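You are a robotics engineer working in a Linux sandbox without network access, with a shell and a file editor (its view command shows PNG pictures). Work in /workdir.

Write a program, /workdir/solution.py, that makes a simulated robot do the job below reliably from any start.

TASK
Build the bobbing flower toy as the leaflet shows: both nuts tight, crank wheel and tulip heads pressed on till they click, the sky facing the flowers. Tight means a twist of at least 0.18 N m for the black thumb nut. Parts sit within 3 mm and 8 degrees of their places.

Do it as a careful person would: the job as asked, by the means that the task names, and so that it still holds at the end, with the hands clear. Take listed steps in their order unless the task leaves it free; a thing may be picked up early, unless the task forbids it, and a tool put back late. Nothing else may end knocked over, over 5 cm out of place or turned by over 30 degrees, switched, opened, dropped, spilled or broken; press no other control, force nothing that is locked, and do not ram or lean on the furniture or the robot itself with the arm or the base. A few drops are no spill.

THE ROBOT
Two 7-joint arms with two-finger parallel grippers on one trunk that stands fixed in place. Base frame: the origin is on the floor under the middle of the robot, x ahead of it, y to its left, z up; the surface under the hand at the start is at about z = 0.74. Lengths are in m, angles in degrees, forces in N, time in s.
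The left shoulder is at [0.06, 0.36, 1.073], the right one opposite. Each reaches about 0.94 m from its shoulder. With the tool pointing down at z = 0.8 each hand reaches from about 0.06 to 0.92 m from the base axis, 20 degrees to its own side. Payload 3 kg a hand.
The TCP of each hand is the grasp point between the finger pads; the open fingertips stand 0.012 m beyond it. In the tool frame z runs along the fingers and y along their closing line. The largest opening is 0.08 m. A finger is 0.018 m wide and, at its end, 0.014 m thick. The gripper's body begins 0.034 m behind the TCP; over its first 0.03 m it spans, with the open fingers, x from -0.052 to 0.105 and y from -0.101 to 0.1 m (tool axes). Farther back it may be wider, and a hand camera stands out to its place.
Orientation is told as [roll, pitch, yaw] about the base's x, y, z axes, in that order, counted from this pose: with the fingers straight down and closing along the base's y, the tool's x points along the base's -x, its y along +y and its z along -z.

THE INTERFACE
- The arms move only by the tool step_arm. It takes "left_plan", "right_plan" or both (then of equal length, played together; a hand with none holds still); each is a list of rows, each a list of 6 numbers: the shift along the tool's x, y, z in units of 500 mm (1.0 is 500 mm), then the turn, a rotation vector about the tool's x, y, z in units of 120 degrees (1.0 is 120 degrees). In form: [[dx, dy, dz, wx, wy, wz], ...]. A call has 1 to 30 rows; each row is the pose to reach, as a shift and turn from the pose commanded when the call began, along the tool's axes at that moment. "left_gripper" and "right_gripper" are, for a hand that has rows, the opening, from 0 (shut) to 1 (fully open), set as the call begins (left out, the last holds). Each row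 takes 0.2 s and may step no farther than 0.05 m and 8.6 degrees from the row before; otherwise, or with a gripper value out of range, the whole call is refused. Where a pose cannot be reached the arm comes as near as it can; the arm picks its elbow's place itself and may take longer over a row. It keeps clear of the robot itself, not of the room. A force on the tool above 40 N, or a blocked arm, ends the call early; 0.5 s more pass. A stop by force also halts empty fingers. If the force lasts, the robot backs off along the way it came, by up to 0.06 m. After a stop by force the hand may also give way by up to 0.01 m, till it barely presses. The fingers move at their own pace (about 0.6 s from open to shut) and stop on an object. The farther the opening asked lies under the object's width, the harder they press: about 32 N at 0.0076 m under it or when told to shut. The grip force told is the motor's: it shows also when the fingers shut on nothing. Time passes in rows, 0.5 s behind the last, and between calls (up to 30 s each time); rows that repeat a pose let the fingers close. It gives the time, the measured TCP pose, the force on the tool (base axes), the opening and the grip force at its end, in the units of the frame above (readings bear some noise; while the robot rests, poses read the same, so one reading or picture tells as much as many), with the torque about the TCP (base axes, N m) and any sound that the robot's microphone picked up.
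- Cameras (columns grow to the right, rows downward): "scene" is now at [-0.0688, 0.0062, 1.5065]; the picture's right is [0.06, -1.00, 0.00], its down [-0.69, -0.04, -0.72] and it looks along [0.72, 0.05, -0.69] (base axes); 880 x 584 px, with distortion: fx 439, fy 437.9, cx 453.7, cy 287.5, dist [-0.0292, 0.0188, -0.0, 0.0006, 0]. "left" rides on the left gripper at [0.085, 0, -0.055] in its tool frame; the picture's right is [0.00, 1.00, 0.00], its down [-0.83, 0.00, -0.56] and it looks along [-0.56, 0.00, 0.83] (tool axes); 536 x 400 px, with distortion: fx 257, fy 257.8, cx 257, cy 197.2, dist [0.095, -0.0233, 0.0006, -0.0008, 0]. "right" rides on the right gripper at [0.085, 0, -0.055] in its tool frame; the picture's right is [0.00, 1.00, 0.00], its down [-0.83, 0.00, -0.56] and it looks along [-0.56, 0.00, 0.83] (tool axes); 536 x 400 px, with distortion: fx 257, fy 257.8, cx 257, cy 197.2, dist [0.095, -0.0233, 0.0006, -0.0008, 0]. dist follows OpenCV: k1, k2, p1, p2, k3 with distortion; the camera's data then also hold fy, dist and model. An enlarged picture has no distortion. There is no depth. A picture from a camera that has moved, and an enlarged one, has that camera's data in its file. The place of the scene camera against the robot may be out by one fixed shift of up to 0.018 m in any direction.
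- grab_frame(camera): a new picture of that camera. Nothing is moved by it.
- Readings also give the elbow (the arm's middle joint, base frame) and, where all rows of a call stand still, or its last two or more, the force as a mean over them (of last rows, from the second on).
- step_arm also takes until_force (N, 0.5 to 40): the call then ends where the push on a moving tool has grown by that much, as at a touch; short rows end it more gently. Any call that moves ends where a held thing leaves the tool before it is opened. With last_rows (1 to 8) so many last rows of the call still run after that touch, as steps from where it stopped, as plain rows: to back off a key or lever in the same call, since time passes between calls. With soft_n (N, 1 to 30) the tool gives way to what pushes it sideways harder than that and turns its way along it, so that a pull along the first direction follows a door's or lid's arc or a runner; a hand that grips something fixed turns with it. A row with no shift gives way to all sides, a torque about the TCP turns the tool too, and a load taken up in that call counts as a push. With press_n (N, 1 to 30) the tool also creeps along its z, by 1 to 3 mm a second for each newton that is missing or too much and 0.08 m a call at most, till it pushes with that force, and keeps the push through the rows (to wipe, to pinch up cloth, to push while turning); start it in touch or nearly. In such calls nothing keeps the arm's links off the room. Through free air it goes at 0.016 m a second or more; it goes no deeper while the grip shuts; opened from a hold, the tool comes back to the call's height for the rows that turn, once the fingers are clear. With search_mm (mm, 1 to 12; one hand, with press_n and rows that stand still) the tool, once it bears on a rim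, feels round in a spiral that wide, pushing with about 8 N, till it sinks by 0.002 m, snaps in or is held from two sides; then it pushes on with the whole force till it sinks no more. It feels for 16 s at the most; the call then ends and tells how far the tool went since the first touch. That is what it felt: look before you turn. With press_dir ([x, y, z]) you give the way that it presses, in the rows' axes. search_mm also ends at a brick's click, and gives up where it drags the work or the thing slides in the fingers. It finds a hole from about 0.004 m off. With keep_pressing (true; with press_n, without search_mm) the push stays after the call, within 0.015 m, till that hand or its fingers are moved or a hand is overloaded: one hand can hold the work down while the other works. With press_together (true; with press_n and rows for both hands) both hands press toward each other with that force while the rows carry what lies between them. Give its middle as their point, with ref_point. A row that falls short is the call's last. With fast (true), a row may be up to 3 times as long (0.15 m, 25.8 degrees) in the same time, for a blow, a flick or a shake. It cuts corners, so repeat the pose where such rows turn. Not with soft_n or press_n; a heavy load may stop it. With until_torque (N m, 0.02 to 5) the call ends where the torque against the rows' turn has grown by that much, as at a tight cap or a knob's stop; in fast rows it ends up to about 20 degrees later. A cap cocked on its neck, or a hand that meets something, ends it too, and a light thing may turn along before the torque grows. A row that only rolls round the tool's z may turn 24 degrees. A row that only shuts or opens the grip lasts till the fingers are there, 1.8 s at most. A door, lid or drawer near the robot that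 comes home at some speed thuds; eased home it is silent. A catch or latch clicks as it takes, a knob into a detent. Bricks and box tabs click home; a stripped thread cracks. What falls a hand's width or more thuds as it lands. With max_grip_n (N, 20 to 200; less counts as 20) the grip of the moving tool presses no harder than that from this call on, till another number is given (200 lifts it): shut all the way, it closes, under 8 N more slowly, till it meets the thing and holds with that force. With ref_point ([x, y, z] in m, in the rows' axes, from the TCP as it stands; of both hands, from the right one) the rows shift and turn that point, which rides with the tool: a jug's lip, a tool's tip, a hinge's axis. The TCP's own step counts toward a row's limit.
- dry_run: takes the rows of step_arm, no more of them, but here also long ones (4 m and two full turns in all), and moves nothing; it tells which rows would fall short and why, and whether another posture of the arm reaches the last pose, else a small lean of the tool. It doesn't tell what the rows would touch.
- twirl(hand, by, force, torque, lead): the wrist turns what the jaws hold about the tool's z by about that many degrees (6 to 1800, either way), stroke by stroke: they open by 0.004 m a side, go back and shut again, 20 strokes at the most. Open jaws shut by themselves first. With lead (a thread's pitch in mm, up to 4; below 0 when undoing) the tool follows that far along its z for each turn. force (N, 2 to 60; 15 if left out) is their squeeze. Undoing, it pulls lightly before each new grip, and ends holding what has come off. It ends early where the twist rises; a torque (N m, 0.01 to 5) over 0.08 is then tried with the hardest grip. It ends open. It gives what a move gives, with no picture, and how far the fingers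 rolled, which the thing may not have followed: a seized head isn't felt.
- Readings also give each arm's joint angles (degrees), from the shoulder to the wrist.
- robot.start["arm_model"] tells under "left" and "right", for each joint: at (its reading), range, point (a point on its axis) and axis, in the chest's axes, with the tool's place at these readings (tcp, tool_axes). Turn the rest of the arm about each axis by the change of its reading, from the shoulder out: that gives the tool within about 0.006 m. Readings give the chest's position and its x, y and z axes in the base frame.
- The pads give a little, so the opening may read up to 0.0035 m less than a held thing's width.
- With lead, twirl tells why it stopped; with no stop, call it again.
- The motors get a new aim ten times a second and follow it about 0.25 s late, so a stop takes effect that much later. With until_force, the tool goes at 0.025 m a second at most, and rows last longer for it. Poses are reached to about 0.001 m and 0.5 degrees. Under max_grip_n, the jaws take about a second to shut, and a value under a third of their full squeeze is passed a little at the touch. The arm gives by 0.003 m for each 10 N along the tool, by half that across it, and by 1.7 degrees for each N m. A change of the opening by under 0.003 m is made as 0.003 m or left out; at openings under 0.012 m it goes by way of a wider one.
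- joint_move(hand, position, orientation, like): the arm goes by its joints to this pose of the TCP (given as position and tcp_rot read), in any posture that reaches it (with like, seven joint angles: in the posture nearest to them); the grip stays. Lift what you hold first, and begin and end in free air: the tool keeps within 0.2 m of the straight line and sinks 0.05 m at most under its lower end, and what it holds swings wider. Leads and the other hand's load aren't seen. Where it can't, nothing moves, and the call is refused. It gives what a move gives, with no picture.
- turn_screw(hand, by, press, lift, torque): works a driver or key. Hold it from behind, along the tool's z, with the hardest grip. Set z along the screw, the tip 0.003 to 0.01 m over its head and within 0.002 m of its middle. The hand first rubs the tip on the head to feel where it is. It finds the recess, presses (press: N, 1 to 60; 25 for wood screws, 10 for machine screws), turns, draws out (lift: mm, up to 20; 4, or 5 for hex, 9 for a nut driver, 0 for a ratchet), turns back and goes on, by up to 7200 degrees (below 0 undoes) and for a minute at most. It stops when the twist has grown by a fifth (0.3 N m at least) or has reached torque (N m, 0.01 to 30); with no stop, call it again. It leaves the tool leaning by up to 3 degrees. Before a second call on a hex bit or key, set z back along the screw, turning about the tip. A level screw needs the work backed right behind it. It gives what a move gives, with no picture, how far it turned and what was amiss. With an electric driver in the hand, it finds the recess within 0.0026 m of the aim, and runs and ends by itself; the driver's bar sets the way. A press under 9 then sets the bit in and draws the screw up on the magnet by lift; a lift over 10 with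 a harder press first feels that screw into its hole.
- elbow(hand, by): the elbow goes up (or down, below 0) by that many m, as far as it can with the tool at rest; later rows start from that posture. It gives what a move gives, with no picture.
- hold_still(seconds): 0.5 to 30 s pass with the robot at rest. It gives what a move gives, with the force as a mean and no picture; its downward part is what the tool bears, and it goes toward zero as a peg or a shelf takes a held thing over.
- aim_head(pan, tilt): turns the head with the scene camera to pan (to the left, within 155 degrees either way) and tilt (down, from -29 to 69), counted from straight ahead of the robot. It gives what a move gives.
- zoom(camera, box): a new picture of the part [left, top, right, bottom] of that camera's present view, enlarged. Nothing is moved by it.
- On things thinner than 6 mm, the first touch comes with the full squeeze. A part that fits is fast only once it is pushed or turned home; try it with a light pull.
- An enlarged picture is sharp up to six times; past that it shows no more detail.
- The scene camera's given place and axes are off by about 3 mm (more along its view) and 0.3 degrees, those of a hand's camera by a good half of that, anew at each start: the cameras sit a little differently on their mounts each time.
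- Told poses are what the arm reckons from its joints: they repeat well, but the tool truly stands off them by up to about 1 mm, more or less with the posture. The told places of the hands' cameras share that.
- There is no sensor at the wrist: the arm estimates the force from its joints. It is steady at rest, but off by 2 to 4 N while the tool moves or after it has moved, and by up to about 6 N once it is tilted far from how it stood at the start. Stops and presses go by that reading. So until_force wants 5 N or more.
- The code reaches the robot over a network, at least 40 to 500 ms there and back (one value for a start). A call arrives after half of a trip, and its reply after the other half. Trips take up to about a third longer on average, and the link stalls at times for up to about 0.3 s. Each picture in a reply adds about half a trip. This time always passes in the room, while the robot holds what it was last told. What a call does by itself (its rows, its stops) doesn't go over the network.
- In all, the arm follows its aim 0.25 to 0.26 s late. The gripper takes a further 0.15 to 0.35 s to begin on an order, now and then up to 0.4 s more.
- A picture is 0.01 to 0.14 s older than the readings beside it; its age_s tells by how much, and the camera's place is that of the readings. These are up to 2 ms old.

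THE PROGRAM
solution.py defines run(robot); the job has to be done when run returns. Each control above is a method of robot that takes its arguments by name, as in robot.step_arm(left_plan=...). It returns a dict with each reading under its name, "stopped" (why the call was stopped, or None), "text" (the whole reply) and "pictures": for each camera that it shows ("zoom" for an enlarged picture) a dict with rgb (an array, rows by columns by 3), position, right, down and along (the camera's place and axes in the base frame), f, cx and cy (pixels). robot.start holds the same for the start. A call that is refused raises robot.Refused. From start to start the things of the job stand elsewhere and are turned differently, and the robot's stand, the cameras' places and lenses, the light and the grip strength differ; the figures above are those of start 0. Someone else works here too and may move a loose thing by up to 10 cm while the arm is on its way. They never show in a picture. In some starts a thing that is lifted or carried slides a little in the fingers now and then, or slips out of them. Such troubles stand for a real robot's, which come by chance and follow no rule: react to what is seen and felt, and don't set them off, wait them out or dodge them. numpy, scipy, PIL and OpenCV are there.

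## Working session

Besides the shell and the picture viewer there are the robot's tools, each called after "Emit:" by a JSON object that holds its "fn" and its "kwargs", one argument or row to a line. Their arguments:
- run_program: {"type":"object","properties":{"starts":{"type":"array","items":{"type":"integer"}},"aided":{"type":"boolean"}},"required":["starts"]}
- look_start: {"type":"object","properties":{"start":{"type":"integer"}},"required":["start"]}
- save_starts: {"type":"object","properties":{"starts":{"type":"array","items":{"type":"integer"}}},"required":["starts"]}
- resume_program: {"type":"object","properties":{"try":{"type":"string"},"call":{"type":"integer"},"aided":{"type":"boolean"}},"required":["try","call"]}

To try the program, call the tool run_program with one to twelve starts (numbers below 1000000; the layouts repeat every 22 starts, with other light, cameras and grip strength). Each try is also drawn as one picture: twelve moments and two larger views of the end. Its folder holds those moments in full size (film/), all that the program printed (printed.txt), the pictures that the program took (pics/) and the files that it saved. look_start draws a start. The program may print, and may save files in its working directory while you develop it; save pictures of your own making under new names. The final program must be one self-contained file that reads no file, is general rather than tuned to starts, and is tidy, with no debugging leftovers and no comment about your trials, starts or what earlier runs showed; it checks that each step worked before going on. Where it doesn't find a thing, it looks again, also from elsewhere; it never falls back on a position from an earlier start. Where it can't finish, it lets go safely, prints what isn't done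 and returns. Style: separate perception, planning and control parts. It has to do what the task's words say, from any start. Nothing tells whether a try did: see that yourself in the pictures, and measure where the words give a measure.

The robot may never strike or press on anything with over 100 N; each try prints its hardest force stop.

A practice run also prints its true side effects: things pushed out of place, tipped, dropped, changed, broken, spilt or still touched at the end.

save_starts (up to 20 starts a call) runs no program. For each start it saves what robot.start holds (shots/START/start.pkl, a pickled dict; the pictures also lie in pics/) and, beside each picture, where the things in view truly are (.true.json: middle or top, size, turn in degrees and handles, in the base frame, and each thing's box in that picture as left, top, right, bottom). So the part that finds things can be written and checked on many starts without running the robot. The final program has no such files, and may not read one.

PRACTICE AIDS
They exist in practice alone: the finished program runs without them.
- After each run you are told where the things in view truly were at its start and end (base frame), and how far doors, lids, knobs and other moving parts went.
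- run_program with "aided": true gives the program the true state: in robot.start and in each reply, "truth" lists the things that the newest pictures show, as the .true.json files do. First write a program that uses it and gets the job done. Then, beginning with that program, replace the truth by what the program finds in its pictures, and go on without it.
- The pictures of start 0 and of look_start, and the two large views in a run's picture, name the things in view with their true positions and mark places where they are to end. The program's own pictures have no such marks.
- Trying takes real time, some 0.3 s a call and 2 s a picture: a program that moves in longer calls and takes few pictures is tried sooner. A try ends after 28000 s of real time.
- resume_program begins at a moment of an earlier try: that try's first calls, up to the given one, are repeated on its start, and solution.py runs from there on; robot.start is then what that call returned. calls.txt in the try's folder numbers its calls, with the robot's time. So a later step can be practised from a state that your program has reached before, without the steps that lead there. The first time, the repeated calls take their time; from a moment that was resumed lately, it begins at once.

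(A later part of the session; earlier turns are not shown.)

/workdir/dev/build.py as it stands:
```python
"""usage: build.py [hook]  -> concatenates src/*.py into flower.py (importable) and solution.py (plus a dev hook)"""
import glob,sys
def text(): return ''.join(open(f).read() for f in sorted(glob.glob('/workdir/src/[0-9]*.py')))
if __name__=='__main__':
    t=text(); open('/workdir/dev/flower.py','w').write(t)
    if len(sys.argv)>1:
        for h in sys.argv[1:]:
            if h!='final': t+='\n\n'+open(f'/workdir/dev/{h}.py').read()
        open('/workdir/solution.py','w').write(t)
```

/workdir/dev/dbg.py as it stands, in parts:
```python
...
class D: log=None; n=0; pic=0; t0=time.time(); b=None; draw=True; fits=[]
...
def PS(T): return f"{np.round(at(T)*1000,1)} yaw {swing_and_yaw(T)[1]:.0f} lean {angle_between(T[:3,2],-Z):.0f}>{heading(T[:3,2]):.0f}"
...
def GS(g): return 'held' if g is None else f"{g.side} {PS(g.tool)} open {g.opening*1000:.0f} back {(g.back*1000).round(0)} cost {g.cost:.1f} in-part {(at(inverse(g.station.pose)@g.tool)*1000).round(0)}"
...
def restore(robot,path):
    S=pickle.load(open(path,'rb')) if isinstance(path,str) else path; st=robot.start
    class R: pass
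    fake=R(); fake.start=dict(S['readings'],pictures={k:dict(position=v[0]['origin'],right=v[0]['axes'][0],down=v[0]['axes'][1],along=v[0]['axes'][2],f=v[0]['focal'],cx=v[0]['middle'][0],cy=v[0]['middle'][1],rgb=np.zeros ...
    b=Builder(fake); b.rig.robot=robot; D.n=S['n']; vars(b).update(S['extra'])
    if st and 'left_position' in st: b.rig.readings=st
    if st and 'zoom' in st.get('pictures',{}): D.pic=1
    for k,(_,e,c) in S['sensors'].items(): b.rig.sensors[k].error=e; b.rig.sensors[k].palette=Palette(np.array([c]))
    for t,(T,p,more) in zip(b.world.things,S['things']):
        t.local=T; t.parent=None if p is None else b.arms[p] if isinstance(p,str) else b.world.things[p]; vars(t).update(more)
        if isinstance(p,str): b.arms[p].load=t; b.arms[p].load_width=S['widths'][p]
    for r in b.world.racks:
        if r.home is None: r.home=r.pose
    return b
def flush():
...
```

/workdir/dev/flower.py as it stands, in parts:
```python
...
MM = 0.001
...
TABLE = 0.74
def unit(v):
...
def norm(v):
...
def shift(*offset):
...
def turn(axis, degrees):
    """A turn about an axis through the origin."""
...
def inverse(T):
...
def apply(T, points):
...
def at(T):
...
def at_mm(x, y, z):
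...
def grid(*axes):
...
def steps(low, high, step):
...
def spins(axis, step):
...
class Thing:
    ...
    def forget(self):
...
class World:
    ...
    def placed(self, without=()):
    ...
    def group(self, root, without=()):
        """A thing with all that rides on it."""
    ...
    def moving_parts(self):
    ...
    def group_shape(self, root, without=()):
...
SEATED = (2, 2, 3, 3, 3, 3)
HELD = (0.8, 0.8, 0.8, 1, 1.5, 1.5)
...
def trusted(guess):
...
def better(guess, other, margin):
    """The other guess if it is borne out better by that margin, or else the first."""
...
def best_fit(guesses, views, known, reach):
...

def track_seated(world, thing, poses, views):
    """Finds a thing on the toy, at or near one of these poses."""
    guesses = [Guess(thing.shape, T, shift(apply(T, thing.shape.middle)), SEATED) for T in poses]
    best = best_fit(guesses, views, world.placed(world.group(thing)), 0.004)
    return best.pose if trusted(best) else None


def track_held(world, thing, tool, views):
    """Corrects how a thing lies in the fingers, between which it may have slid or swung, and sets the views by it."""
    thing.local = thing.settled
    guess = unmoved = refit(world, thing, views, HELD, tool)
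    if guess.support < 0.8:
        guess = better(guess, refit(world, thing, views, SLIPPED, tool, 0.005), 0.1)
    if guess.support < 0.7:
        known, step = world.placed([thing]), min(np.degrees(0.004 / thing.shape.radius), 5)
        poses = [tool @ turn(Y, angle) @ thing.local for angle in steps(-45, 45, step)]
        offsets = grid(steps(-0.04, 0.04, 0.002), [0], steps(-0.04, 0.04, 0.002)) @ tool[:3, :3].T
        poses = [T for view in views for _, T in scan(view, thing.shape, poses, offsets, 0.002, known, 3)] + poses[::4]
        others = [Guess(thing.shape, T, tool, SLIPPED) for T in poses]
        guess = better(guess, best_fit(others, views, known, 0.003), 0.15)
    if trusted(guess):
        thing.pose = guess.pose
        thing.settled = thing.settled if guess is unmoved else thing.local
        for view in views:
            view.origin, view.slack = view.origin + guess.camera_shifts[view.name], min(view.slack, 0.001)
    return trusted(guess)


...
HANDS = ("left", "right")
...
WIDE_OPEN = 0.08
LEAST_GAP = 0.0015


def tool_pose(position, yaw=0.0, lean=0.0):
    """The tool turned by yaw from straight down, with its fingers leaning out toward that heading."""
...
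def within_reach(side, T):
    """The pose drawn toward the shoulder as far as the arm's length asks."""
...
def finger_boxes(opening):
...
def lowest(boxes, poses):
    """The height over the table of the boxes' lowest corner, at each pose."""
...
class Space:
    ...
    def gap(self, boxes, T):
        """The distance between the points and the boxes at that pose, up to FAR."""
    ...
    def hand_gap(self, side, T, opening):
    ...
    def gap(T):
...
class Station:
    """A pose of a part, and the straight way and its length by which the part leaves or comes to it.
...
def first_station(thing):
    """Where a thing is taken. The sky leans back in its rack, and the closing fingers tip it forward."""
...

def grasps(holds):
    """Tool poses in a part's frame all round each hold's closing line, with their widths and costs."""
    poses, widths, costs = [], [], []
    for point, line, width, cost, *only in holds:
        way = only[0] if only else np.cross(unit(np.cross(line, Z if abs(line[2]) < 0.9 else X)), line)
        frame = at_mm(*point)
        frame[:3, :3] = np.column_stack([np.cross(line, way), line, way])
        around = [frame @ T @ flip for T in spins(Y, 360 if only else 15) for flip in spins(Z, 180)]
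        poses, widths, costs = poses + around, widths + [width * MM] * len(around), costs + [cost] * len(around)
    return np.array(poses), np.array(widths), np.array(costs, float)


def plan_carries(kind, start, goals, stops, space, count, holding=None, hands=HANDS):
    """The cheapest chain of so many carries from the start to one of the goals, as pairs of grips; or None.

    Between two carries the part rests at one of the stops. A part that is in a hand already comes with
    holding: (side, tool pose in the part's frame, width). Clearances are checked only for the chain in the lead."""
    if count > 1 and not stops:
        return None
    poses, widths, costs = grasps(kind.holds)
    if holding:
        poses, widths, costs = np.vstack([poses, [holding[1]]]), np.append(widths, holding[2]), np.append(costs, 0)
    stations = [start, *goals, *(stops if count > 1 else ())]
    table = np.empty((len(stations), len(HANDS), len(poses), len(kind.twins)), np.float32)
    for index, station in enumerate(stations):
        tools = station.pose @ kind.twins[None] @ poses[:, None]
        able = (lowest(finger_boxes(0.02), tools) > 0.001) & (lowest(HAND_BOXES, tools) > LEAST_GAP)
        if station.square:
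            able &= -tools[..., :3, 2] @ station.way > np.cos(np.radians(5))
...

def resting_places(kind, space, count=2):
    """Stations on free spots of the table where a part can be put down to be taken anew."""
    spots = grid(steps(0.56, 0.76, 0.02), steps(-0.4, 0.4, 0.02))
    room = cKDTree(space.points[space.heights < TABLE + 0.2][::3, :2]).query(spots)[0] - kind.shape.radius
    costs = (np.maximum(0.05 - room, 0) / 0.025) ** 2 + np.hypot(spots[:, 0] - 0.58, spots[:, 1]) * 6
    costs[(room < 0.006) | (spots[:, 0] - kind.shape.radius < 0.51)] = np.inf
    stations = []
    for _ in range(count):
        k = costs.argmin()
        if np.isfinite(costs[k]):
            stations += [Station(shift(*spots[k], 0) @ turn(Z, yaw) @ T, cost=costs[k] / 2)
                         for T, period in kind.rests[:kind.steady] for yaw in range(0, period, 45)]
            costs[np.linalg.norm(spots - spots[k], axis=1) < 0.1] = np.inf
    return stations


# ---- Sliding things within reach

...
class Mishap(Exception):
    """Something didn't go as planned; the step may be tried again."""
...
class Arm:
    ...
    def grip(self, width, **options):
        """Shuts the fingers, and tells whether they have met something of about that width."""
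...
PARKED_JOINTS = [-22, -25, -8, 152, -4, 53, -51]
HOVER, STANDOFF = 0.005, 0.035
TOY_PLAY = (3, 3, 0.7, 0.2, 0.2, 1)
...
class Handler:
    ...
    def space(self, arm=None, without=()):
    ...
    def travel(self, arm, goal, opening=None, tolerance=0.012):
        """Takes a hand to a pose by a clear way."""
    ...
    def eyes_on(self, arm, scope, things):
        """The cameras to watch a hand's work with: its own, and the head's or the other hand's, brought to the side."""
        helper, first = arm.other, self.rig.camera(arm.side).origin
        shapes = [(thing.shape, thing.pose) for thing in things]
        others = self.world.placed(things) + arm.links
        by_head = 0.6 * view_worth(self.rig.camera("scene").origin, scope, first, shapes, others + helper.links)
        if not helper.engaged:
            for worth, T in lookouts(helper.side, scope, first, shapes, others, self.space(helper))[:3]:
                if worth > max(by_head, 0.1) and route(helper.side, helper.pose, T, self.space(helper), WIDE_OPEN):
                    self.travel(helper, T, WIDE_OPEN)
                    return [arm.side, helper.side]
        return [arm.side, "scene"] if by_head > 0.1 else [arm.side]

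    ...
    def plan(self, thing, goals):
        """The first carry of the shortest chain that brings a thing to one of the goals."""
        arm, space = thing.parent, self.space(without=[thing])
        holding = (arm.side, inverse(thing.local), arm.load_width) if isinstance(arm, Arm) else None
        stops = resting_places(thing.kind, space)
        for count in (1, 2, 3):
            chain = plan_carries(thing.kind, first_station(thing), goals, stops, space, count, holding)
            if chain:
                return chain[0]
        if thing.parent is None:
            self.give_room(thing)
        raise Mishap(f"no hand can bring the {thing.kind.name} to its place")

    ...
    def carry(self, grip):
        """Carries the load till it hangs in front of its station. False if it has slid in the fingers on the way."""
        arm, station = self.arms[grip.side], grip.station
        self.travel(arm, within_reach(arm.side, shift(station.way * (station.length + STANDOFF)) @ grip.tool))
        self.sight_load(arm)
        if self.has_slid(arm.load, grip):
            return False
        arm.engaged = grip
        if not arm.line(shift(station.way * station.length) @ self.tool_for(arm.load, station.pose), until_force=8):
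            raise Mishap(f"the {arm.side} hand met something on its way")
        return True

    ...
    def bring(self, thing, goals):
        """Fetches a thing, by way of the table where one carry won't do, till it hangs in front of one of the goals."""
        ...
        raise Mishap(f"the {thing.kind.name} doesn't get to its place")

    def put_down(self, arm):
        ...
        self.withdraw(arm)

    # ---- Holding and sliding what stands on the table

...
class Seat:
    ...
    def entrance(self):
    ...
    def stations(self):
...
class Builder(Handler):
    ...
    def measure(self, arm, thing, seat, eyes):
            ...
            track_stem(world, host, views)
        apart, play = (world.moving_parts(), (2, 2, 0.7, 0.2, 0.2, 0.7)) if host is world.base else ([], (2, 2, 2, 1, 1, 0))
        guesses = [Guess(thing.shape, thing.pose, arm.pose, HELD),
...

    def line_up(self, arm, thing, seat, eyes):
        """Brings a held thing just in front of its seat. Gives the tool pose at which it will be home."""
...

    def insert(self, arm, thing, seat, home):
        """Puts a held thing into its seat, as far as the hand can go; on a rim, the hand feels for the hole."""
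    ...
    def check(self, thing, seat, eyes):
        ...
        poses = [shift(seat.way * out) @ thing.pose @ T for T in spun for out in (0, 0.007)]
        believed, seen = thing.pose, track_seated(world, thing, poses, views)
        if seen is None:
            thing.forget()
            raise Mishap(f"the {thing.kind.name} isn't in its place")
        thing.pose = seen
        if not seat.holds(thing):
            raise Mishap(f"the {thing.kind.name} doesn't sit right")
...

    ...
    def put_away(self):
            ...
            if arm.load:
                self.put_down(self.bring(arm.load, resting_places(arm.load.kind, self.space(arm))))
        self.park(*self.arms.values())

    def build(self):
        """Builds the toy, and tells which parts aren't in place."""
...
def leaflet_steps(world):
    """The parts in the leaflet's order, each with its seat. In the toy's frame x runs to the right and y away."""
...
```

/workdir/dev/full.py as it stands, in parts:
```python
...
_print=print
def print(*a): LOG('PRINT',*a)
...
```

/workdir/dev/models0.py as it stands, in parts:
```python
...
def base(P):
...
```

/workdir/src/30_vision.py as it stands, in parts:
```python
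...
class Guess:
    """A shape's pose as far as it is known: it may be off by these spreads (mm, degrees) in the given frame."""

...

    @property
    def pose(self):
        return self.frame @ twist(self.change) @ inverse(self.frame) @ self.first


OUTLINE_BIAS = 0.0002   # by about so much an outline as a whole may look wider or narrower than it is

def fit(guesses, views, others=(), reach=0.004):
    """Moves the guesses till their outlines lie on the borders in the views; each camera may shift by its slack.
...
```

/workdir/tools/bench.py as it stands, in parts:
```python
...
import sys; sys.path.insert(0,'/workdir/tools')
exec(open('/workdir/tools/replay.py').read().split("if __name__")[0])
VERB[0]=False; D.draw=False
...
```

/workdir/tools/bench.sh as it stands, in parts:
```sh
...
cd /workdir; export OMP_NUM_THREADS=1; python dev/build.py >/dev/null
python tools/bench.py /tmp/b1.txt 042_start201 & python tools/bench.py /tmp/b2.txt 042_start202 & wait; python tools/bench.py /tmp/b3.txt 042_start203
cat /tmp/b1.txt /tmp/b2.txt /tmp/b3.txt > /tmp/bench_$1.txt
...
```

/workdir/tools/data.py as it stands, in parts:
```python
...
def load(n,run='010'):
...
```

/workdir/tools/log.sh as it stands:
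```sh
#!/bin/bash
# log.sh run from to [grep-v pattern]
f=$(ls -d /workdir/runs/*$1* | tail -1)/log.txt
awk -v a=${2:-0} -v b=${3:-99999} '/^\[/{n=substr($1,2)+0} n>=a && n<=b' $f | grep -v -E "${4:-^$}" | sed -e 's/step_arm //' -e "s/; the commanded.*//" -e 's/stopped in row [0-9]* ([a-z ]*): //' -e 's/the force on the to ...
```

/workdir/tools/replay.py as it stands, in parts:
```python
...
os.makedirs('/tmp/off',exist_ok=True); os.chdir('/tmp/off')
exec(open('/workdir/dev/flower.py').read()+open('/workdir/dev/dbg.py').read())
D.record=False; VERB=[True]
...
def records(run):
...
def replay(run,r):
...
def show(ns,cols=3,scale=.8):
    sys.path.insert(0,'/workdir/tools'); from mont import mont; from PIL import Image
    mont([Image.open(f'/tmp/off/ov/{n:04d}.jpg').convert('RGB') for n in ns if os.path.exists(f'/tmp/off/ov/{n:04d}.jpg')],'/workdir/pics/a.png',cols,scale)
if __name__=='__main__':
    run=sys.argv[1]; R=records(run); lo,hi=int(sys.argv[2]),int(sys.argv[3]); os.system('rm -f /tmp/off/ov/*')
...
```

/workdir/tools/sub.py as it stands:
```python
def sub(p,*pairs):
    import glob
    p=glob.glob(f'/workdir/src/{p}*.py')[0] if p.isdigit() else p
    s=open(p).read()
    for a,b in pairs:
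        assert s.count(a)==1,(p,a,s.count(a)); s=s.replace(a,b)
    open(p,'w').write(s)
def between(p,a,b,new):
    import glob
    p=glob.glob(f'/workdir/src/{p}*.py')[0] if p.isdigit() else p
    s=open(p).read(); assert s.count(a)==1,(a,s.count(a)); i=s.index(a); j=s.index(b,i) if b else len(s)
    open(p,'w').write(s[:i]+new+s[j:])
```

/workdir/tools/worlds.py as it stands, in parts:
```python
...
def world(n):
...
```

View /workdir/pics/a.png

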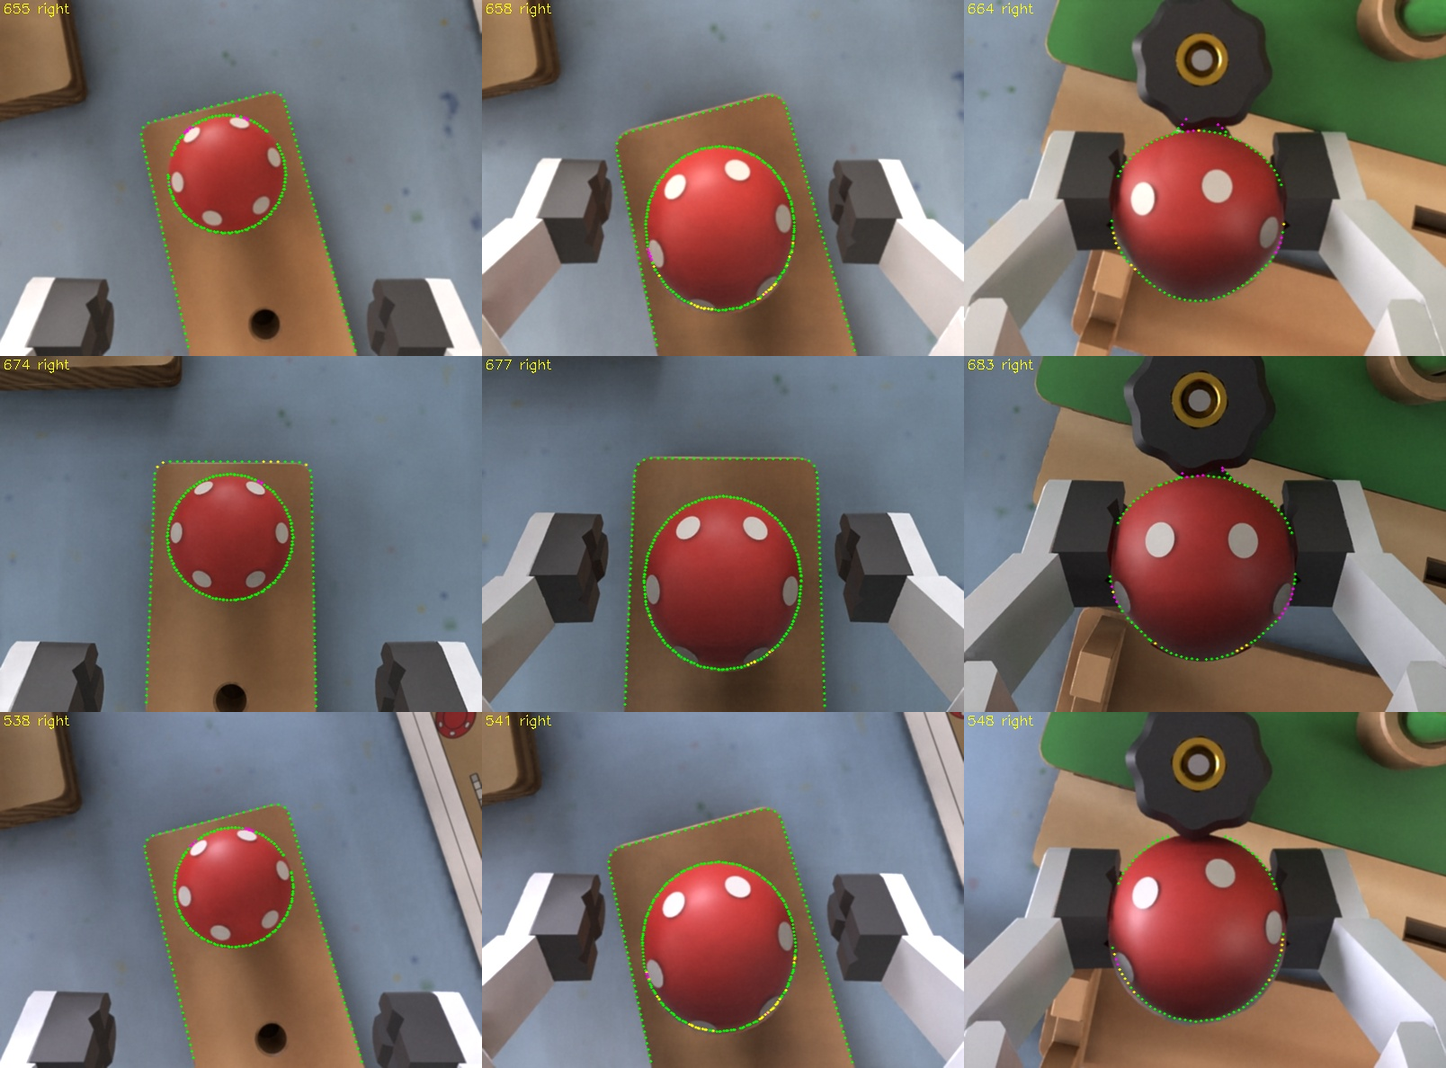

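```bash
cd /workdir && cat > /tmp/t.py <<'EOF'
import sys; sys.path.insert(0,'/workdir/tools')
exec(open('/workdir/tools/replay.py').read().split("if __name__")[0])
VERB[0]=False; D.draw=False
for run in ('042_start203','042_start201'):
    r=records(run)[-1]; b,a,err=replay(run,r); w=b.world; t=a[0].load
    seat=list(leaflet_steps(w))[16][1]; space=b.space(without=[t]); stops=resting_places(t.kind,space)
    print(run,len(stops),[at(s.pose).round(3) for s in stops[::8]],PS(w.base.pose))
    holding=('right',inverse(t.local),a[0].load_width)
    for name,goals,st,c in (('direct',seat.stations(),(),1),('stops',stops,(),1),('relay',seat.stations(),stops,2),('relay3',seat.stations(),stops,3)):
        t0=time.time(); ch=plan_carries(t.kind,first_station(t),goals,st,space,c,holding) if goals else None
        print(name,ch and [GS(g) for p in ch for g in p],round(time.time()-t0,1))
    for s in stops[:16:2]:
        ch=plan_carries(t.kind,s,seat.stations(),(),space,1); print(ch and [GS(g) for p in ch for g in p])
EOF
python /tmp/t.py 2>&1 | cut -c1-330; W=200 tools/log.sh 042_start203 552 554 | head -30
```

```text
Traceback (most recent call last):
  File "/tmp/t.py", line 5, in <module>
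    r=records(run)[-1]; b,a,err=replay(run,r); w=b.world; t=a[0].load
                                ~~~~~~^^^^^^^
  File "<string>", line 30, in replay
  File "<string>", line 2411, in g
  File "<string>", line 1852, in sight_load
  File "<string>", line 1032, in track_held
  File "<string>", line 996, in refit
  File "<string>", line 478, in pose
ValueError: matmul: Input operand 1 does not have enough dimensions (has 0, gufunc core with signature (n?,k),(k,m?)->(n?,m?) requires 1)
[552] right 16 {} [ 400.8 -549.3 1000.5] yaw 25 lean 0>-2 F [-0.1 2.7 -1. ] o 32.0 (J, [-20, -22, -9, 153, -5, 49, -50]) 
[553] fit [553] grp s0.84 n116 d[ 1.5 0.1 -0.2 0.1 -0.1 0. ] {}
[553] fit [553] leaflet s1.00 n58 d[-0.9 0.2 0.6 -0. 0.1 0.1] {}
[553] fit [553] grp s0.99 n84 d[ 0. -0.1 -0. -0. 0. 0. ] {}
[553] fit [553] grp s0.99 n181 d[ 0.2 0.1 -0.2 -0.1 0. -0.1] {}
[553] fit [553] grp s0.76 n135 d[-0. 0.1 0. -0.1 0.1 -0.1] {}
[553] fit [553] grp s1.00 n152 d[ 1.6 0.7 -0. 0. 0. 0. ] {}
[553] install toadstool
[553] misfit toadstool out 224.5 beside 736.1 askew 44.5
[553] plan toadstool
[553] !! plan no hand can bring the toadstool to its place
[553] !! install no hand can bring the toadstool to its place
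[553] PRINT Trouble: no hand can bring the toadstool to its place.
[553] recover
[553] survey
[554] fit [554] grp s0.85 n112 d[ 0.2 0.1 -0.2 0.1 -0. 0.1] {}
[554] fit [554] leaflet s1.00 n59 d[-0.7 0. 0.6 -0. 0. 0. ] {}
[554] fit [554] grp s0.99 n84 d[ 0. 0. -0. -0. 0. -0.] {}
[554] fit [554] grp s0.99 n181 d[ 0.1 0. -0.2 -0.1 0. -0. ] {}
[554] fit [554] grp s0.77 n133 d[ 0. 0. 0. -0.1 0.1 -0. ] {}
[554] fit [554] grp s1.00 n152 d[ 0.1 -0.1 -0. 0. 0. 0. ] {}
[554] install toadstool
[554] misfit toadstool out 225.3 beside 736.0 askew 44.5
[554] plan toadstool
[554] !! plan no hand can bring the toadstool to its place
[554] !! install no hand can bring the toadstool to its place
[554] PRINT Trouble: no hand can bring the toadstool to its place.
[554] recover
[554] survey
```

```bash
cd /workdir && python - <<'EOF'
import sys; sys.path.insert(0,'tools')
from sub import *
sub('/workdir/dev/dbg.py',("""        if isinstance(p,str): b.arms[p].load=t;""","""        if t.settled is None: t.settled=T
        if isinstance(p,str): b.arms[p].load=t;"""))
EOF
python /tmp/t.py 2>&1 | cut -c1-330
```

```text
042_start203 16 [array([ 0.54, -0.08,  0.74]), array([ 0.56, -0.18,  0.74])] [738.4  42.5 739.5] yaw 73 lean 180>-10
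direct None 0.2
stops None 0.0
relay None 0.0
relay3 None 0.0
['left [569.3 -80.  756.1] yaw 180 lean 16>-180 open 56 back [ 0.  0. 55.] cost 0.1 in-part [ 0.  0. 34.]', 'left [695.5 130.  784.7] yaw -168 lean 52>12 open 47 back [-43.  -9.  34.] cost 0.4 in-part [ 0.  0. 34.]']
['left [560.  -70.7 756.1] yaw -90 lean 24>-90 open 56 back [-0. 22. 50.] cost 0.0 in-part [ 0.  0. 34.]', 'left [695.5 130.  779.7] yaw -168 lean 45>12 open 56 back [-38.  -8.  39.] cost 1.1 in-part [ 0.  0. 34.]']
['left [550.7 -80.  756.1] yaw -0 lean 24>0 open 56 back [-22.  -0.  50.] cost 0.0 in-part [ 0.  0. 34.]', 'left [695.5 130.  779.7] yaw -168 lean 45>12 open 56 back [-38.  -8.  39.] cost 1.1 in-part [ 0.  0. 34.]']
['right [560.  -89.3 756.1] yaw 90 lean 24>90 open 56 back [  0. -22.  50.] cost 0.0 in-part [-0.  0. 34.]', 'right [695.5 130.  779.7] yaw -168 lean 45>12 open 56 back [-38.  -8.  39.] cost 1.1 in-part [ 0.  0. 34.]']
['right [ 589.3 -180.   756.1] yaw 180 lean 16>-180 open 56 back [16.  0. 53.] cost 0.0 in-part [-0.  0. 34.]', 'right [695.5 130.  784.7] yaw -168 lean 52>12 open 47 back [-43.  -9.  34.] cost 0.4 in-part [ 0.  0. 34.]']
['left [ 580.  -170.7  756.1] yaw -90 lean 24>-90 open 56 back [-0. 22. 50.] cost 0.0 in-part [-0.  0. 34.]', 'left [695.5 130.  779.7] yaw -168 lean 45>12 open 56 back [-38.  -8.  39.] cost 1.1 in-part [ 0.  0. 34.]']
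['right [ 570.7 -180.   756.1] yaw -0 lean 24>0 open 56 back [-22.  -0.  50.] cost 0.0 in-part [ 0.  0. 34.]', 'right [695.5 130.  779.7] yaw -168 lean 45>12 open 56 back [-38.  -8.  39.] cost 1.1 in-part [ 0.  0. 34.]']
['right [ 580.  -189.3  756.1] yaw 90 lean 24>90 open 56 back [  0. -22.  50.] cost 0.0 in-part [-0.  0. 34.]', 'right [695.5 130.  779.7] yaw -168 lean 45>12 open 56 back [-38.  -8.  39.] cost 1.1 in-part [ 0.  0. 34.]']
042_start201 16 [array([ 0.54, -0.14,  0.74]), array([0.54, 0.2 , 0.74])] [726.9  13.5 740.4] yaw -31 lean 180>-61
direct None 0.1
stops None 0.0
relay None 0.0
relay3 None 0.0
['left [ 569.3 -140.   756.1] yaw 180 lean 9>-180 open 56 back [ 9.  0. 54.] cost 0.0 in-part [ 0.  0. 34.]', 'left [680.4  99.1 785.8] yaw -166 lean 60>14 open 47 back [-46. -12.  28.] cost 0.8 in-part [ 0. -0. 34.]']
['left [ 560.  -130.7  756.1] yaw -90 lean 16>-90 open 56 back [-0. 16. 53.] cost 0.0 in-part [ 0.  0. 34.]', 'left [680.4  99.1 780.8] yaw -166 lean 52>14 open 56 back [-42. -11.  34.] cost 0.7 in-part [ 0.  0. 34.]']
['left [ 550.7 -140.   756.1] yaw -0 lean 16>0 open 56 back [-16.  -0.  53.] cost 0.0 in-part [ 0.  0. 34.]', 'left [680.4  99.1 780.8] yaw -166 lean 52>14 open 56 back [-42. -11.  34.] cost 0.7 in-part [ 0.  0. 34.]']
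['right [ 560.  -149.3  756.1] yaw 90 lean 16>90 open 56 back [  0. -16.  53.] cost 0.0 in-part [ 0.  0. 34.]', 'right [680.4  99.1 780.8] yaw -166 lean 52>14 open 56 back [-42. -11.  34.] cost 0.7 in-part [ 0.  0. 34.]']
['left [569.3 200.  756.1] yaw 180 lean 16>-180 open 56 back [16.  0. 53.] cost 0.1 in-part [ 0.  0. 34.]', 'left [680.4  99.1 780.8] yaw -166 lean 52>14 open 56 back [-42. -11.  34.] cost 0.7 in-part [ 0.  0. 34.]']
['left [560.  209.3 756.1] yaw -90 lean 16>-90 open 56 back [-0. 16. 53.] cost 0.0 in-part [-0.  0. 34.]', 'left [680.4  99.1 780.8] yaw -166 lean 52>14 open 56 back [-42. -11.  34.] cost 0.7 in-part [ 0.  0. 34.]']
['left [550.7 200.  756.1] yaw -0 lean 16>0 open 56 back [-16.  -0.  53.] cost 0.0 in-part [ 0.  0. 34.]', 'left [680.4  99.1 780.8] yaw -166 lean 52>14 open 56 back [-42. -11.  34.] cost 0.7 in-part [ 0.  0. 34.]']
['right [560.  190.7 756.1] yaw 90 lean 16>90 open 56 back [  0. -16.  53.] cost 0.0 in-part [-0.  0. 34.]', 'right [680.4  99.1 780.8] yaw -166 lean 52>14 open 56 back [-42. -11.  34.] cost 0.7 in-part [ 0.  0. 34.]']
```

```bash
cd /workdir && python - <<'EOF'
import sys; sys.path.insert(0,'tools')
from sub import *
sub('50',
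("""def grasps(holds):
    \"\"\"Tool poses in a part's frame all round each hold's closing line, with their widths and costs.\"\"\"
    poses, widths, costs = [], [], []
    for point, line, width, cost, *only in holds:
""","""def grasps(holds, shy=(0,)):
    \"\"\"Tool poses in a part's frame all round each hold's closing line, with their widths and costs.

    The fingers may stay short of a hold by the lengths in shy (mm), and so take a low part with their very tips.\"\"\"
    poses, widths, costs = [], [], []
    for (point, line, width, cost, *only), short in itertools.product(holds, shy):
"""),
("""        around = [frame @ T @ flip for T in spins(Y, 360 if only else 15) for flip in spins(Z, 180)]
        poses, widths, costs = poses + around, widths + [width * MM] * len(around), costs + [cost] * len(around)
""","""        around = [frame @ T @ flip @ at_mm(0, 0, -short) for T in spins(Y, 360 if only else 15) for flip in spins(Z, 180)]
        poses, widths, costs = poses + around, widths + [width * MM] * len(around), costs + [cost + short / 4] * len(around)
"""),
("""def plan_carries(kind, start, goals, stops, space, count, holding=None, hands=HANDS):""",
"""def plan_carries(kind, start, goals, stops, space, count, holding=None, hands=HANDS, shy=(0,)):"""),
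("""    poses, widths, costs = grasps(kind.holds)
    if holding:""","""    poses, widths, costs = grasps(kind.holds, shy)
    if holding:"""))
between('50',"def resting_places","# ---- Sliding things",'''def standoff(grip, load, space):
    """The tool pose at which a load waits before it goes to its station: straight out, or else back toward the arm."""
    near = shift(grip.station.way * grip.station.length) @ grip.tool
    return max((within_reach(grip.side, shift(STANDOFF * unit(way)) @ near) for way in (grip.station.way, grip.back)),
               key=lambda T: min(space.gap(load.shape.boxes, T @ load.local), space.hand_gap(grip.side, T, grip.width), 0.01))


def free_spots(radius, space, count=2):
    """The handiest free spots of the table, with what it costs to use them."""
    spots = grid(steps(0.56, 0.76, 0.02), steps(-0.4, 0.4, 0.02))
    room = cKDTree(space.points[space.heights < TABLE + 0.2][::3, :2]).query(spots)[0] - radius
    costs = (np.maximum(0.05 - room, 0) / 0.025) ** 2 + np.hypot(spots[:, 0] - 0.58, spots[:, 1]) * 6
    costs[(room < 0.006) | (spots[:, 0] - radius < 0.51)] = np.inf
    for _ in range(count):
        k = costs.argmin()
        if np.isfinite(costs[k]):
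            yield spots[k], costs[k] / 2
            costs[np.linalg.norm(spots - spots[k], axis=1) < 0.1] = np.inf


def resting_places(kind, space):
    """Stations where a part can be put down to be taken anew."""
    return [Station(shift(*spot, 0) @ turn(Z, yaw) @ T, cost=cost) for spot, cost in free_spots(kind.shape.radius, space)
            for T, period in kind.rests[:kind.steady] for yaw in range(0, period, 45)]


def lowering_places(load, space):
    """Stations where a load just touches the table, however it lies in the fingers; the less it has to topple the better."""
    stations = []
    for (spot, cost), yaw, lean in itertools.product(free_spots(load.shape.radius, space), range(0, 360, 45), steps(-75, 75, 7.5)):
        tool = tool_pose((0, 0, TABLE), yaw, lean)
        rise = 0.002 - min(lowest(finger_boxes(WIDE_OPEN), tool), apply(tool @ load.local, load.shape.cloud)[:, 2].min() - TABLE)
        middle = apply(tool @ load.local, load.shape.middle)
        stations.append(Station(shift(*(spot - middle[:2]), rise) @ tool @ load.local, cost=cost + (middle[2] + rise - TABLE) / 0.002))
    return stations


''')
sub('50',("LEAST_GAP = 0.0015\n","LEAST_GAP, STANDOFF = 0.0015, 0.035\n"))
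sub('70',("HOVER, STANDOFF = 0.005, 0.035","HOVER = 0.005"),
("""        self.travel(arm, within_reach(arm.side, shift(station.way * (station.length + STANDOFF)) @ grip.tool))
""","""        self.travel(arm, standoff(grip, arm.load, self.space(arm)))
"""),
("""                    self.travel(helper, T, WIDE_OPEN)
""","""                    self.travel(helper, T, WIDE_OPEN, np.inf)
"""),
("""        holding = (arm.side, inverse(thing.local), arm.load_width) if isinstance(arm, Arm) else None
        stops = resting_places(thing.kind, space)
        for count in (1, 2, 3):
            chain = plan_carries(thing.kind, first_station(thing), goals, stops, space, count, holding)
            if chain:
                return chain[0]
        if thing.parent is None:
""","""        holding = arm.holding if isinstance(arm, Arm) else None
        stops = resting_places(thing.kind, space)
        for count, shy in ((1, (0,)), (2, (0,)), (1, (3, 6, 9)), (2, (0, 4, 8)), (3, (0, 4, 8))):
            chain = plan_carries(thing.kind, first_station(thing), goals, stops, space, count, holding, shy=shy)
            if chain:
                return chain[0]
        if holding and thing.kind.steady:
            self.lay_down(arm)
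        elif thing.parent is None:
"""),
("""    # ---- Holding and sliding""","""    def lay_down(self, arm):
        \"\"\"Gets rid of a load on a free spot of the table, where it will have to be found again.\"\"\"
        thing, space = arm.load, self.space(without=[arm.load])
        places = lowering_places(thing, space)
        chain = places and plan_carries(thing.kind, first_station(thing), places, (), space, 1, arm.holding)
        if not chain or not self.carry(chain[0][1]):
            raise Mishap(f"the {thing.kind.name} can't be laid down")
        self.put_down(arm)
        thing.forget()

    # ---- Holding and sliding"""),
("""                self.put_down(self.bring(arm.load, resting_places(arm.load.kind, self.space(arm))))
""","""                self.lay_down(arm)
"""))
sub('60',("""    @property
    def fingers(self):""","""    @property
    def holding(self):
        return self.side, inverse(self.load.local), self.load_width

    @property
    def fingers(self):"""))
EOF
W=230 tools/log.sh 042_start202 64 73 | grep -v "^\[.*\] \(left\|right\) "; W=230 tools/log.sh 042_start202 378 386 | grep -v "stem s"; W=230 tools/log.sh 042_start202 240 245
```

```text
[65] fit [64, 65] wall s0.93 n254 d[-0.5 -0.1 -0.4 0.1 0. 0.4] {right: [0.1, 1.1, -0.7]}
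[65] fit [64, 65] grp s0.74 n216 d[ 1. -0.8 -0. 0.1 -0. 0. ] {right: [-1.5, -0.2, -0.6]}
[65] fit [64, 65] wall s0.94 n256 d[ 1.1 0. -0.1 0.1 0. 0.2] | grp s0.71 n216 d[ 0.5 -0.2 -0.1 0. -0. -0. ] {right: [-1.0, -0.1, -0.8]}
[66] insert left wall
[68] withdraw left base
[70] check wall
[72] fit [71, 72] grp s0.74 n267 d[-0.2 -0.3 0.2 -0.1 -0.1 0.1] {left: [1.2, -0.4, 0.3], right: [-1.1, 0.5, -1.2]}
[72] fit [71, 72] wall s0.83 n211 d[ 0.4 0.5 0.2 -0.3 -0. 0.6] {left: [-0.2, 0.2, 0.2], right: [-0.1, -0.5, -0.2]}
[72] fit [71, 72] wall s0.85 n202 d[ 0.7 -0.2 -4. -0.1 -0. 0.1] {left: [-0.2, -0.2, -0.8], right: [-0.2, 0.3, 1.8]}
[72] misfit wall out 2.9 beside 0.7 askew 0.1
[72] !! check the wall doesnt sit right
[72] !! install the wall doesnt sit right
[72] PRINT Trouble: the wall doesnt sit right.
[72] recover
[72] survey
[378] fit [377, 378] leaf pair s0.79 n156 d[-0.5 -0.1 0.4 -0.2 -0.2 0. ] {left: [-2.6, 2.9, -0.8]}
[378] fit [377, 378] leaf pair s0.81 n154 d[-1.1 -0.3 1. -1.1 -0.8 -0. ] {left: [-1.7, 3.1, -2.0]}
[379] right 4 {until_force: 8} [733.3 -22. 934.2] yaw 110 lean 1>71 F [1.8 1.4 0.4] o 16.9 
[379] insert right leaf pair
[380] right 30 {until_force: 7} [733.8 -22.2 889.7] yaw 110 lean 1>71 F [ 1.6 -0.5 2.3] o 16.9 
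[381] right 7 {until_force: 7} [734. -20.6 886.1] yaw 110 lean 1>46 F [0.3 0.2 3.8] o 16.9 
[381] withdraw right short stem
[382] right 1 {right_gripper: 0.486} [733.7 -20.8 884.5] yaw 110 lean 1>46 F [1.1 0. 0.7] o 39.1 
[383] right 10 {} [734.7 -24.9 939.4] yaw 110 lean 1>46 F [ 1.6 1.5 -1.4] o 39.1 
[383] check leaf pair
[385] fit [384, 385] grp s0.84 n218 d[-1.8 -0.4 -0.1 0. -0.2 -0.4] {left: [0.8, 0.1, 0.8], right: [-0.3, -0.0, -0.1]}
[385] fit [384, 385] grp s0.93 n164 d[-0.2 0.1 1.9 2.3 0.3 0. ] {left: [-0.3, 0.5, -0.4], right: [0.2, -0.7, -0.6]}
[385] fit [384, 385] grp s0.91 n163 d[-0.4 0.1 -2.5 2.4 0.3 -0. ] {left: [0.1, 0.2, 0.5], right: [-0.2, -0.5, 0.9]}
[385] fit [384, 385] leaf pair s0.91 n221 d[-0. -0. 1.5 -0.8 -1.1 -1. ] {left: [0.4, -0.1, 0.4], right: [-0.4, 0.1, -0.8]}
[385] fit [384, 385] leaf pair s0.92 n227 d[ 0. 0. -4.4 -1. -1.1 -1.1] {left: [0.7, -0.4, 1.0], right: [-0.7, 0.3, 0.1]}
[385] misfit leaf pair out 2.6 beside 0.1 askew 1.9
[385] !! check the leaf pair doesnt sit right
[385] !! install the leaf pair doesnt sit right
[385] PRINT Trouble: the leaf pair doesnt sit right.
[385] recover
[385] survey
[386] left 25 {left_gripper: 1.0} [ 399.9 550. 1002.3] yaw -25 lean 0>110 F [-0.3 0.6 0.7] o 77.7 (J, [-38, -23, 9, 153, 4, 49, -58]) 
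[240] left 10 {} [568. -92.5 821.7] yaw -135 lean 1>-157 F [-0.3 1.2 0.5] o 69.9 
[240] plan crank wheel
[240] -> plan 
 pick right [564.3 -95.7 768.1] yaw 45 lean 30>45 open 70 back [-19. -19. 48.] cost 0.0 in-part [13. 0. 4.]
 place right [ 719.8 -108.2 804. ] yaw 81 lean 30>81 open 70 back [ -4. -27. 48.] cost 0.0 in-part [13. -0. 4.] 2.1s
[240] take crank wheel
[241] left 23 {left_gripper: 1.0} [ 449.4 353.5 1000.7] yaw -58 lean 0>32 F [0.2 0.4 0.1] o 79.8 (J, [-15, -23, 16, 153, 8, 49, -63]) 
[242] left 12 {} [ 400.5 549.8 1000.3] yaw -25 lean 0>110 F [ 0.3 -0.3 1.4] o 79.8 
[243] right 29 {right_gripper: 0.875} [ 544.6 -115. 815. ] yaw 45 lean 30>45 F [2.3 1.4 1.7] o 69.9 (J, [46, 26, -13, 128, 109, 11, -115]) 
[244] fit [244] crank wheel s0.08 n228 d[ 3.6 6.8 0.2 0. -0. -6. ] {}
[244] !! take the crank wheel isnt where it was
[244] !! install the crank wheel isnt where it was
[244] PRINT Trouble: the crank wheel isnt where it was.
[244] recover
[244] survey
[245] right 29 {right_gripper: 1.0} [ 399.8 -550.5 999.7] yaw 25 lean 0>89 F [ 1.6 1.4 -0.1] o 79.8 (J, [2, -26, -32, 152, -17, 51, -42]) 
```

```bash
cd /workdir && python - <<'EOF'
import sys; sys.path.insert(0,'tools')
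from sub import *
between('35',"def track_seated","def track_held",'''def fit_with_host(world, thing, guess, host, centre, views, reach):
    """Fits a guess of a part together with its host, so that the cameras' errors cancel. Gives the host's guess."""
    apart, play = (world.moving_parts(), (2, 2, 0.7, 0.2, 0.2, 0.7)) if host is world.base else ([], (2, 2, 2, 1, 1, 0))
    other = Guess(world.group_shape(host, [thing, *apart]), host.pose, shift(centre), play)
    fit([guess, other], views, world.placed([thing, *world.group(host, apart)]), reach)
    return other


def track_seated(world, thing, poses, views):
    """Finds a thing on its host, at or near one of these poses."""
    def guess_at(T):
        return Guess(thing.shape, T, shift(apply(T, thing.shape.middle)), SEATED)

    guess = guess_at(best_fit([guess_at(T) for T in poses], views, world.placed(world.group(thing)), 0.004).pose)
    host = fit_with_host(world, thing, guess, thing.parent, thing.middle, views, 0.003)
    if trusted(guess):
        thing.local = inverse(host.pose) @ guess.pose
    return trusted(guess)


''')
between('70',"        apart, play = (world.moving_parts()","    def line_up",'''        part = Guess(thing.shape, thing.pose, arm.pose, HELD)
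        place = fit_with_host(world, thing, part, host, seat.entrance.mean(axis=0), views, 0.0015)
        if not trusted(place):
            raise Mishap(f"the {host.kind.name} isn't where it was")
        thing.pose, host.pose = part.pose, place.pose

''')
sub('70',("""        believed, seen = thing.pose, track_seated(world, thing, poses, views)
        if seen is None:
            thing.forget()
            raise Mishap(f"the {thing.kind.name} isn't in its place")
        thing.pose = seen
""","""        believed = thing.pose
        if not track_seated(world, thing, poses, views):
            thing.forget()
            raise Mishap(f"the {thing.kind.name} isn't in its place")
"""))
EOF
python dev/build.py dbg full > /dev/null; cat > /tmp/t.py <<'EOF'
import sys; sys.path.insert(0,'/workdir/tools')
exec(open('/workdir/tools/replay.py').read().split("if __name__")[0])
D.draw=False; L=[]
def LOG(*a):
    if 'misfit' in a[0] or '!!' in a[0]: L.append(' '.join(map(str,a)))
for run in sys.argv[1:]:
  for r in records(run):
    if r['name']=='check':
        del L[:]; b,a,err=replay(run,r)
        if L: print(run[-3:],r['n'],*L)
EOF
export OMP_NUM_THREADS=1; (python /tmp/t.py 042_start201 042_start203 > /tmp/o1 & python /tmp/t.py 042_start202 > /tmp/o2; wait); cat /tmp/o1 /tmp/o2
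```

```text
201 34   misfit wall out 0.4 beside 0.2 askew 0.5
201 66   misfit wall out 0.2 beside 0.0 askew 0.8
201 91   misfit camshaft out 0.1 beside 0.9 askew 0.1
201 114   misfit deck out 0.2 beside 0.2 askew 0.6
201 288   misfit short stem out 0.0 beside 0.7 askew 0.5
201 310   misfit medium stem out 0.0 beside 0.5 askew 0.4
201 332   misfit long stem out 0.0 beside 1.7 askew 2.1
201 459   misfit leaf pair out 0.7 beside 0.4 askew 1.3
201 481   misfit leaf pair out 0.7 beside 0.2 askew 0.3
201 502   misfit leaf pair out 1.0 beside 0.7 askew 1.2
203 34   misfit wall out 0.3 beside 0.2 askew 0.4
203 68   misfit wall out 0.3 beside 0.2 askew 0.8
203 91   misfit camshaft out 0.3 beside 0.5 askew 0.1
203 113   misfit deck out 0.2 beside 0.4 askew 0.5
203 264   misfit short stem out 0.0 beside 0.7 askew 0.7
203 285   misfit medium stem out 0.0 beside 0.7 askew 0.9
203 307   misfit long stem out 0.3 beside 1.1 askew 1.4
203 332   misfit leaf pair out 0.6 beside 0.4 askew 1.3
203 356   misfit leaf pair out 0.4 beside 0.3 askew 0.7
203 382   misfit leaf pair out 0.7 beside 0.7 askew 1.3
202 37   misfit wall out 0.1 beside 0.3 askew 0.4
202 70   misfit wall out 0.3 beside 0.3 askew 0.7
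202 99   misfit wall out 0.1 beside 1.3 askew 2.3
202 120   misfit camshaft out 0.1 beside 0.1 askew 0.2
202 140   misfit deck out 0.5 beside 0.6 askew 0.6
202 303   misfit short stem out 0.0 beside 0.8 askew 0.9
202 325   misfit medium stem out 0.0 beside 0.5 askew 0.3
202 346   misfit long stem out 0.0 beside 0.6 askew 0.2
202 383   misfit leaf pair out 0.3 beside 0.5 askew 1.6
202 416   misfit leaf pair out 0.4 beside 0.6 askew 0.6
202 439   misfit leaf pair out 0.6 beside 0.4 askew 0.5
202 462   misfit leaf pair out 0.7 beside 0.5 askew 0.8
202 505   misfit leaf pair out 0.8 beside 0.5 askew 1.4
```

```bash
cd /workdir && cat > dev/res.py <<'EOF'
# resume hook (after full): finds the checkpoint that matches robot.start
import glob
def matching(robot):
    st=robot.start
    for f in sorted(glob.glob('/workdir/runs/*/cp_*.pkl'),reverse=True):
        if int(f.split('/')[-2][:3])<42: continue
        r=pickle.load(open(f,'rb'))['readings']
        if 'time' in st and abs(r['time']-st['time'])<.3 and all(norm(np.subtract(r[k],st[k]))<.001 for k in('left_position','right_position')): return f
    return FALLBACK
FALLBACK=None; LAST=99
def run(robot):
    global leaflet_steps
    f=matching(robot); b=restore(robot,f); D.done=done=int(f.split('cp_i')[1][:-4]); LOG('RESUME',f)
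    S=list(leaflet_steps(b.world))[done:LAST]; leaflet_steps=lambda w:S; b.prepare=lambda:None
    try: left=b.build()
    except Exception: LOG(traceback.format_exc()); left=['CRASH']
    flush(); LOG('END',left); _print(left,D.n,'calls',round(time.time()-D.t0),'s real',b.rig.readings['time'],'s robot')
EOF
python dev/build.py dbg full res; for s in 201 202 203; do grep -B1 "checkpoint i16" runs/042_start$s/log.txt | cut -c1-120; done; sed -n '590,594p' runs/042_start201/calls.txt | cut -c1-150
```

```text
[592 1401s]   step_arm left 8 {} [ 399.7  550.1 1000.7] yaw -25 lean 0>136 F [-1.7 -1.   0. ] o 77.7   
[592 1401s] === checkpoint i16 call 592
[581 1131s]   step_arm left 8 {} [ 398.8  550.  1000. ] yaw -25 lean 0>47 F [ 0.7 -0.3  2.6] o 79.9   
[581 1131s] === checkpoint i16 call 581
[486 1023s]   step_arm left 7 {} [ 399.5  549.2 1000. ] yaw -25 lean 0>-25 F [ 0.  -1.   0.1] o 77.6   
[486 1023s] === checkpoint i16 call 486
590 1952.0 s zoom
591 1957.7 s step_arm
592 1960.2 s step_arm
593 1965.1 s step_arm
594 1968.2 s step_arm
```

Emit:
{"fn": "resume_program", "kwargs": {
  "try": "runs/042_start203",
  "call": 486
}}

```text
start 203: the program ran to its end; ended at 1613 s after 75 calls; force stops 0; side effects: toy toadstool is still touched; picture: runs/043_start203/film.png
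truly, at the start (base frame, m): crank toy base middle [0.814, 0.054, 0.798], turned -94.0 degrees; blue side wall middle [0.63, 0.381, 0.791], turned -98.0 degrees; blue side wall middle [0.621, 0.324, 0.791], turned -98.0 degrees; camshaft middle [0.677, 0.07, 0.773], turned 101.0 degrees; green deck middle [0.582, 0.08, 0.753], turned -83.0 degrees; medium green stem middle [0.84, -0.297, 0.809], turned -92.0 degrees; leaf pair middle [0.698, -0.141, 0.747], turned -107.0 degrees; long green stem middle [0.843, -0.205, 0.821], turned -92.0 degrees; leaf pair middle [0.659, -0.227, 0.747], turned -85.0 degrees; short green stem middle [0.841, -0.251, 0.798], turned -92.0 degrees; leaf pair middle [0.684, -0.363, 0.747], turned -34.0 degrees; red toadstool middle [0.844, -0.159, 0.784], turned -92.0 degrees; white fence middle [0.817, 0.333, 0.775], turned -88.0 degrees; sky board middle [0.88, 0.335, 0.852], turned -88.0 degrees; black thumb nut middle [0.592, -0.092, 0.748], turned -57.0 degrees; black thumb nut middle [0.617, -0.193, 0.748], turned -81.0 degrees
truly, at the end (base frame, m): crank toy base middle [0.74, 0.036, 0.798], turned -93.0 degrees; blue side wall middle [0.746, 0.151, 0.789], turned -93.0 degrees; blue side wall middle [0.733, -0.078, 0.789], turned -93.0 degrees; camshaft middle [0.739, 0.03, 0.801], turned -3.0 degrees; green deck middle [0.74, 0.036, 0.845], turned -93.0 degrees; medium green stem middle [0.741, 0.087, 0.874], turned -90.0 degrees; leaf pair middle [0.736, 0.034, 0.931], turned -90.0 degrees; long green stem middle [0.738, 0.035, 0.895], turned -88.0 degrees; short green stem middle [0.736, -0.016, 0.865], turned -91.0 degrees; leaf pair middle [0.74, 0.086, 0.898], turned 88.0 degrees; red toadstool middle [0.697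, 0.124, 0.8], turned -154.0 degrees; white fence middle [0.817, 0.333, 0.775], turned -88.0 degrees; sky board middle [0.88, 0.335, 0.852], turned -88.0 degrees; black thumb nut middle [0.725, 0.129, 0.852], turned 6.0 degrees; black thumb nut middle [0.754, -0.057, 0.852], turned -144.0 degrees; red crank wheel middle [0.731, -0.109, 0.8], turned 178.0 degrees
['toadstool', 'fence', 'sky'] 561 calls 995 s real 1613.0 s robot
```

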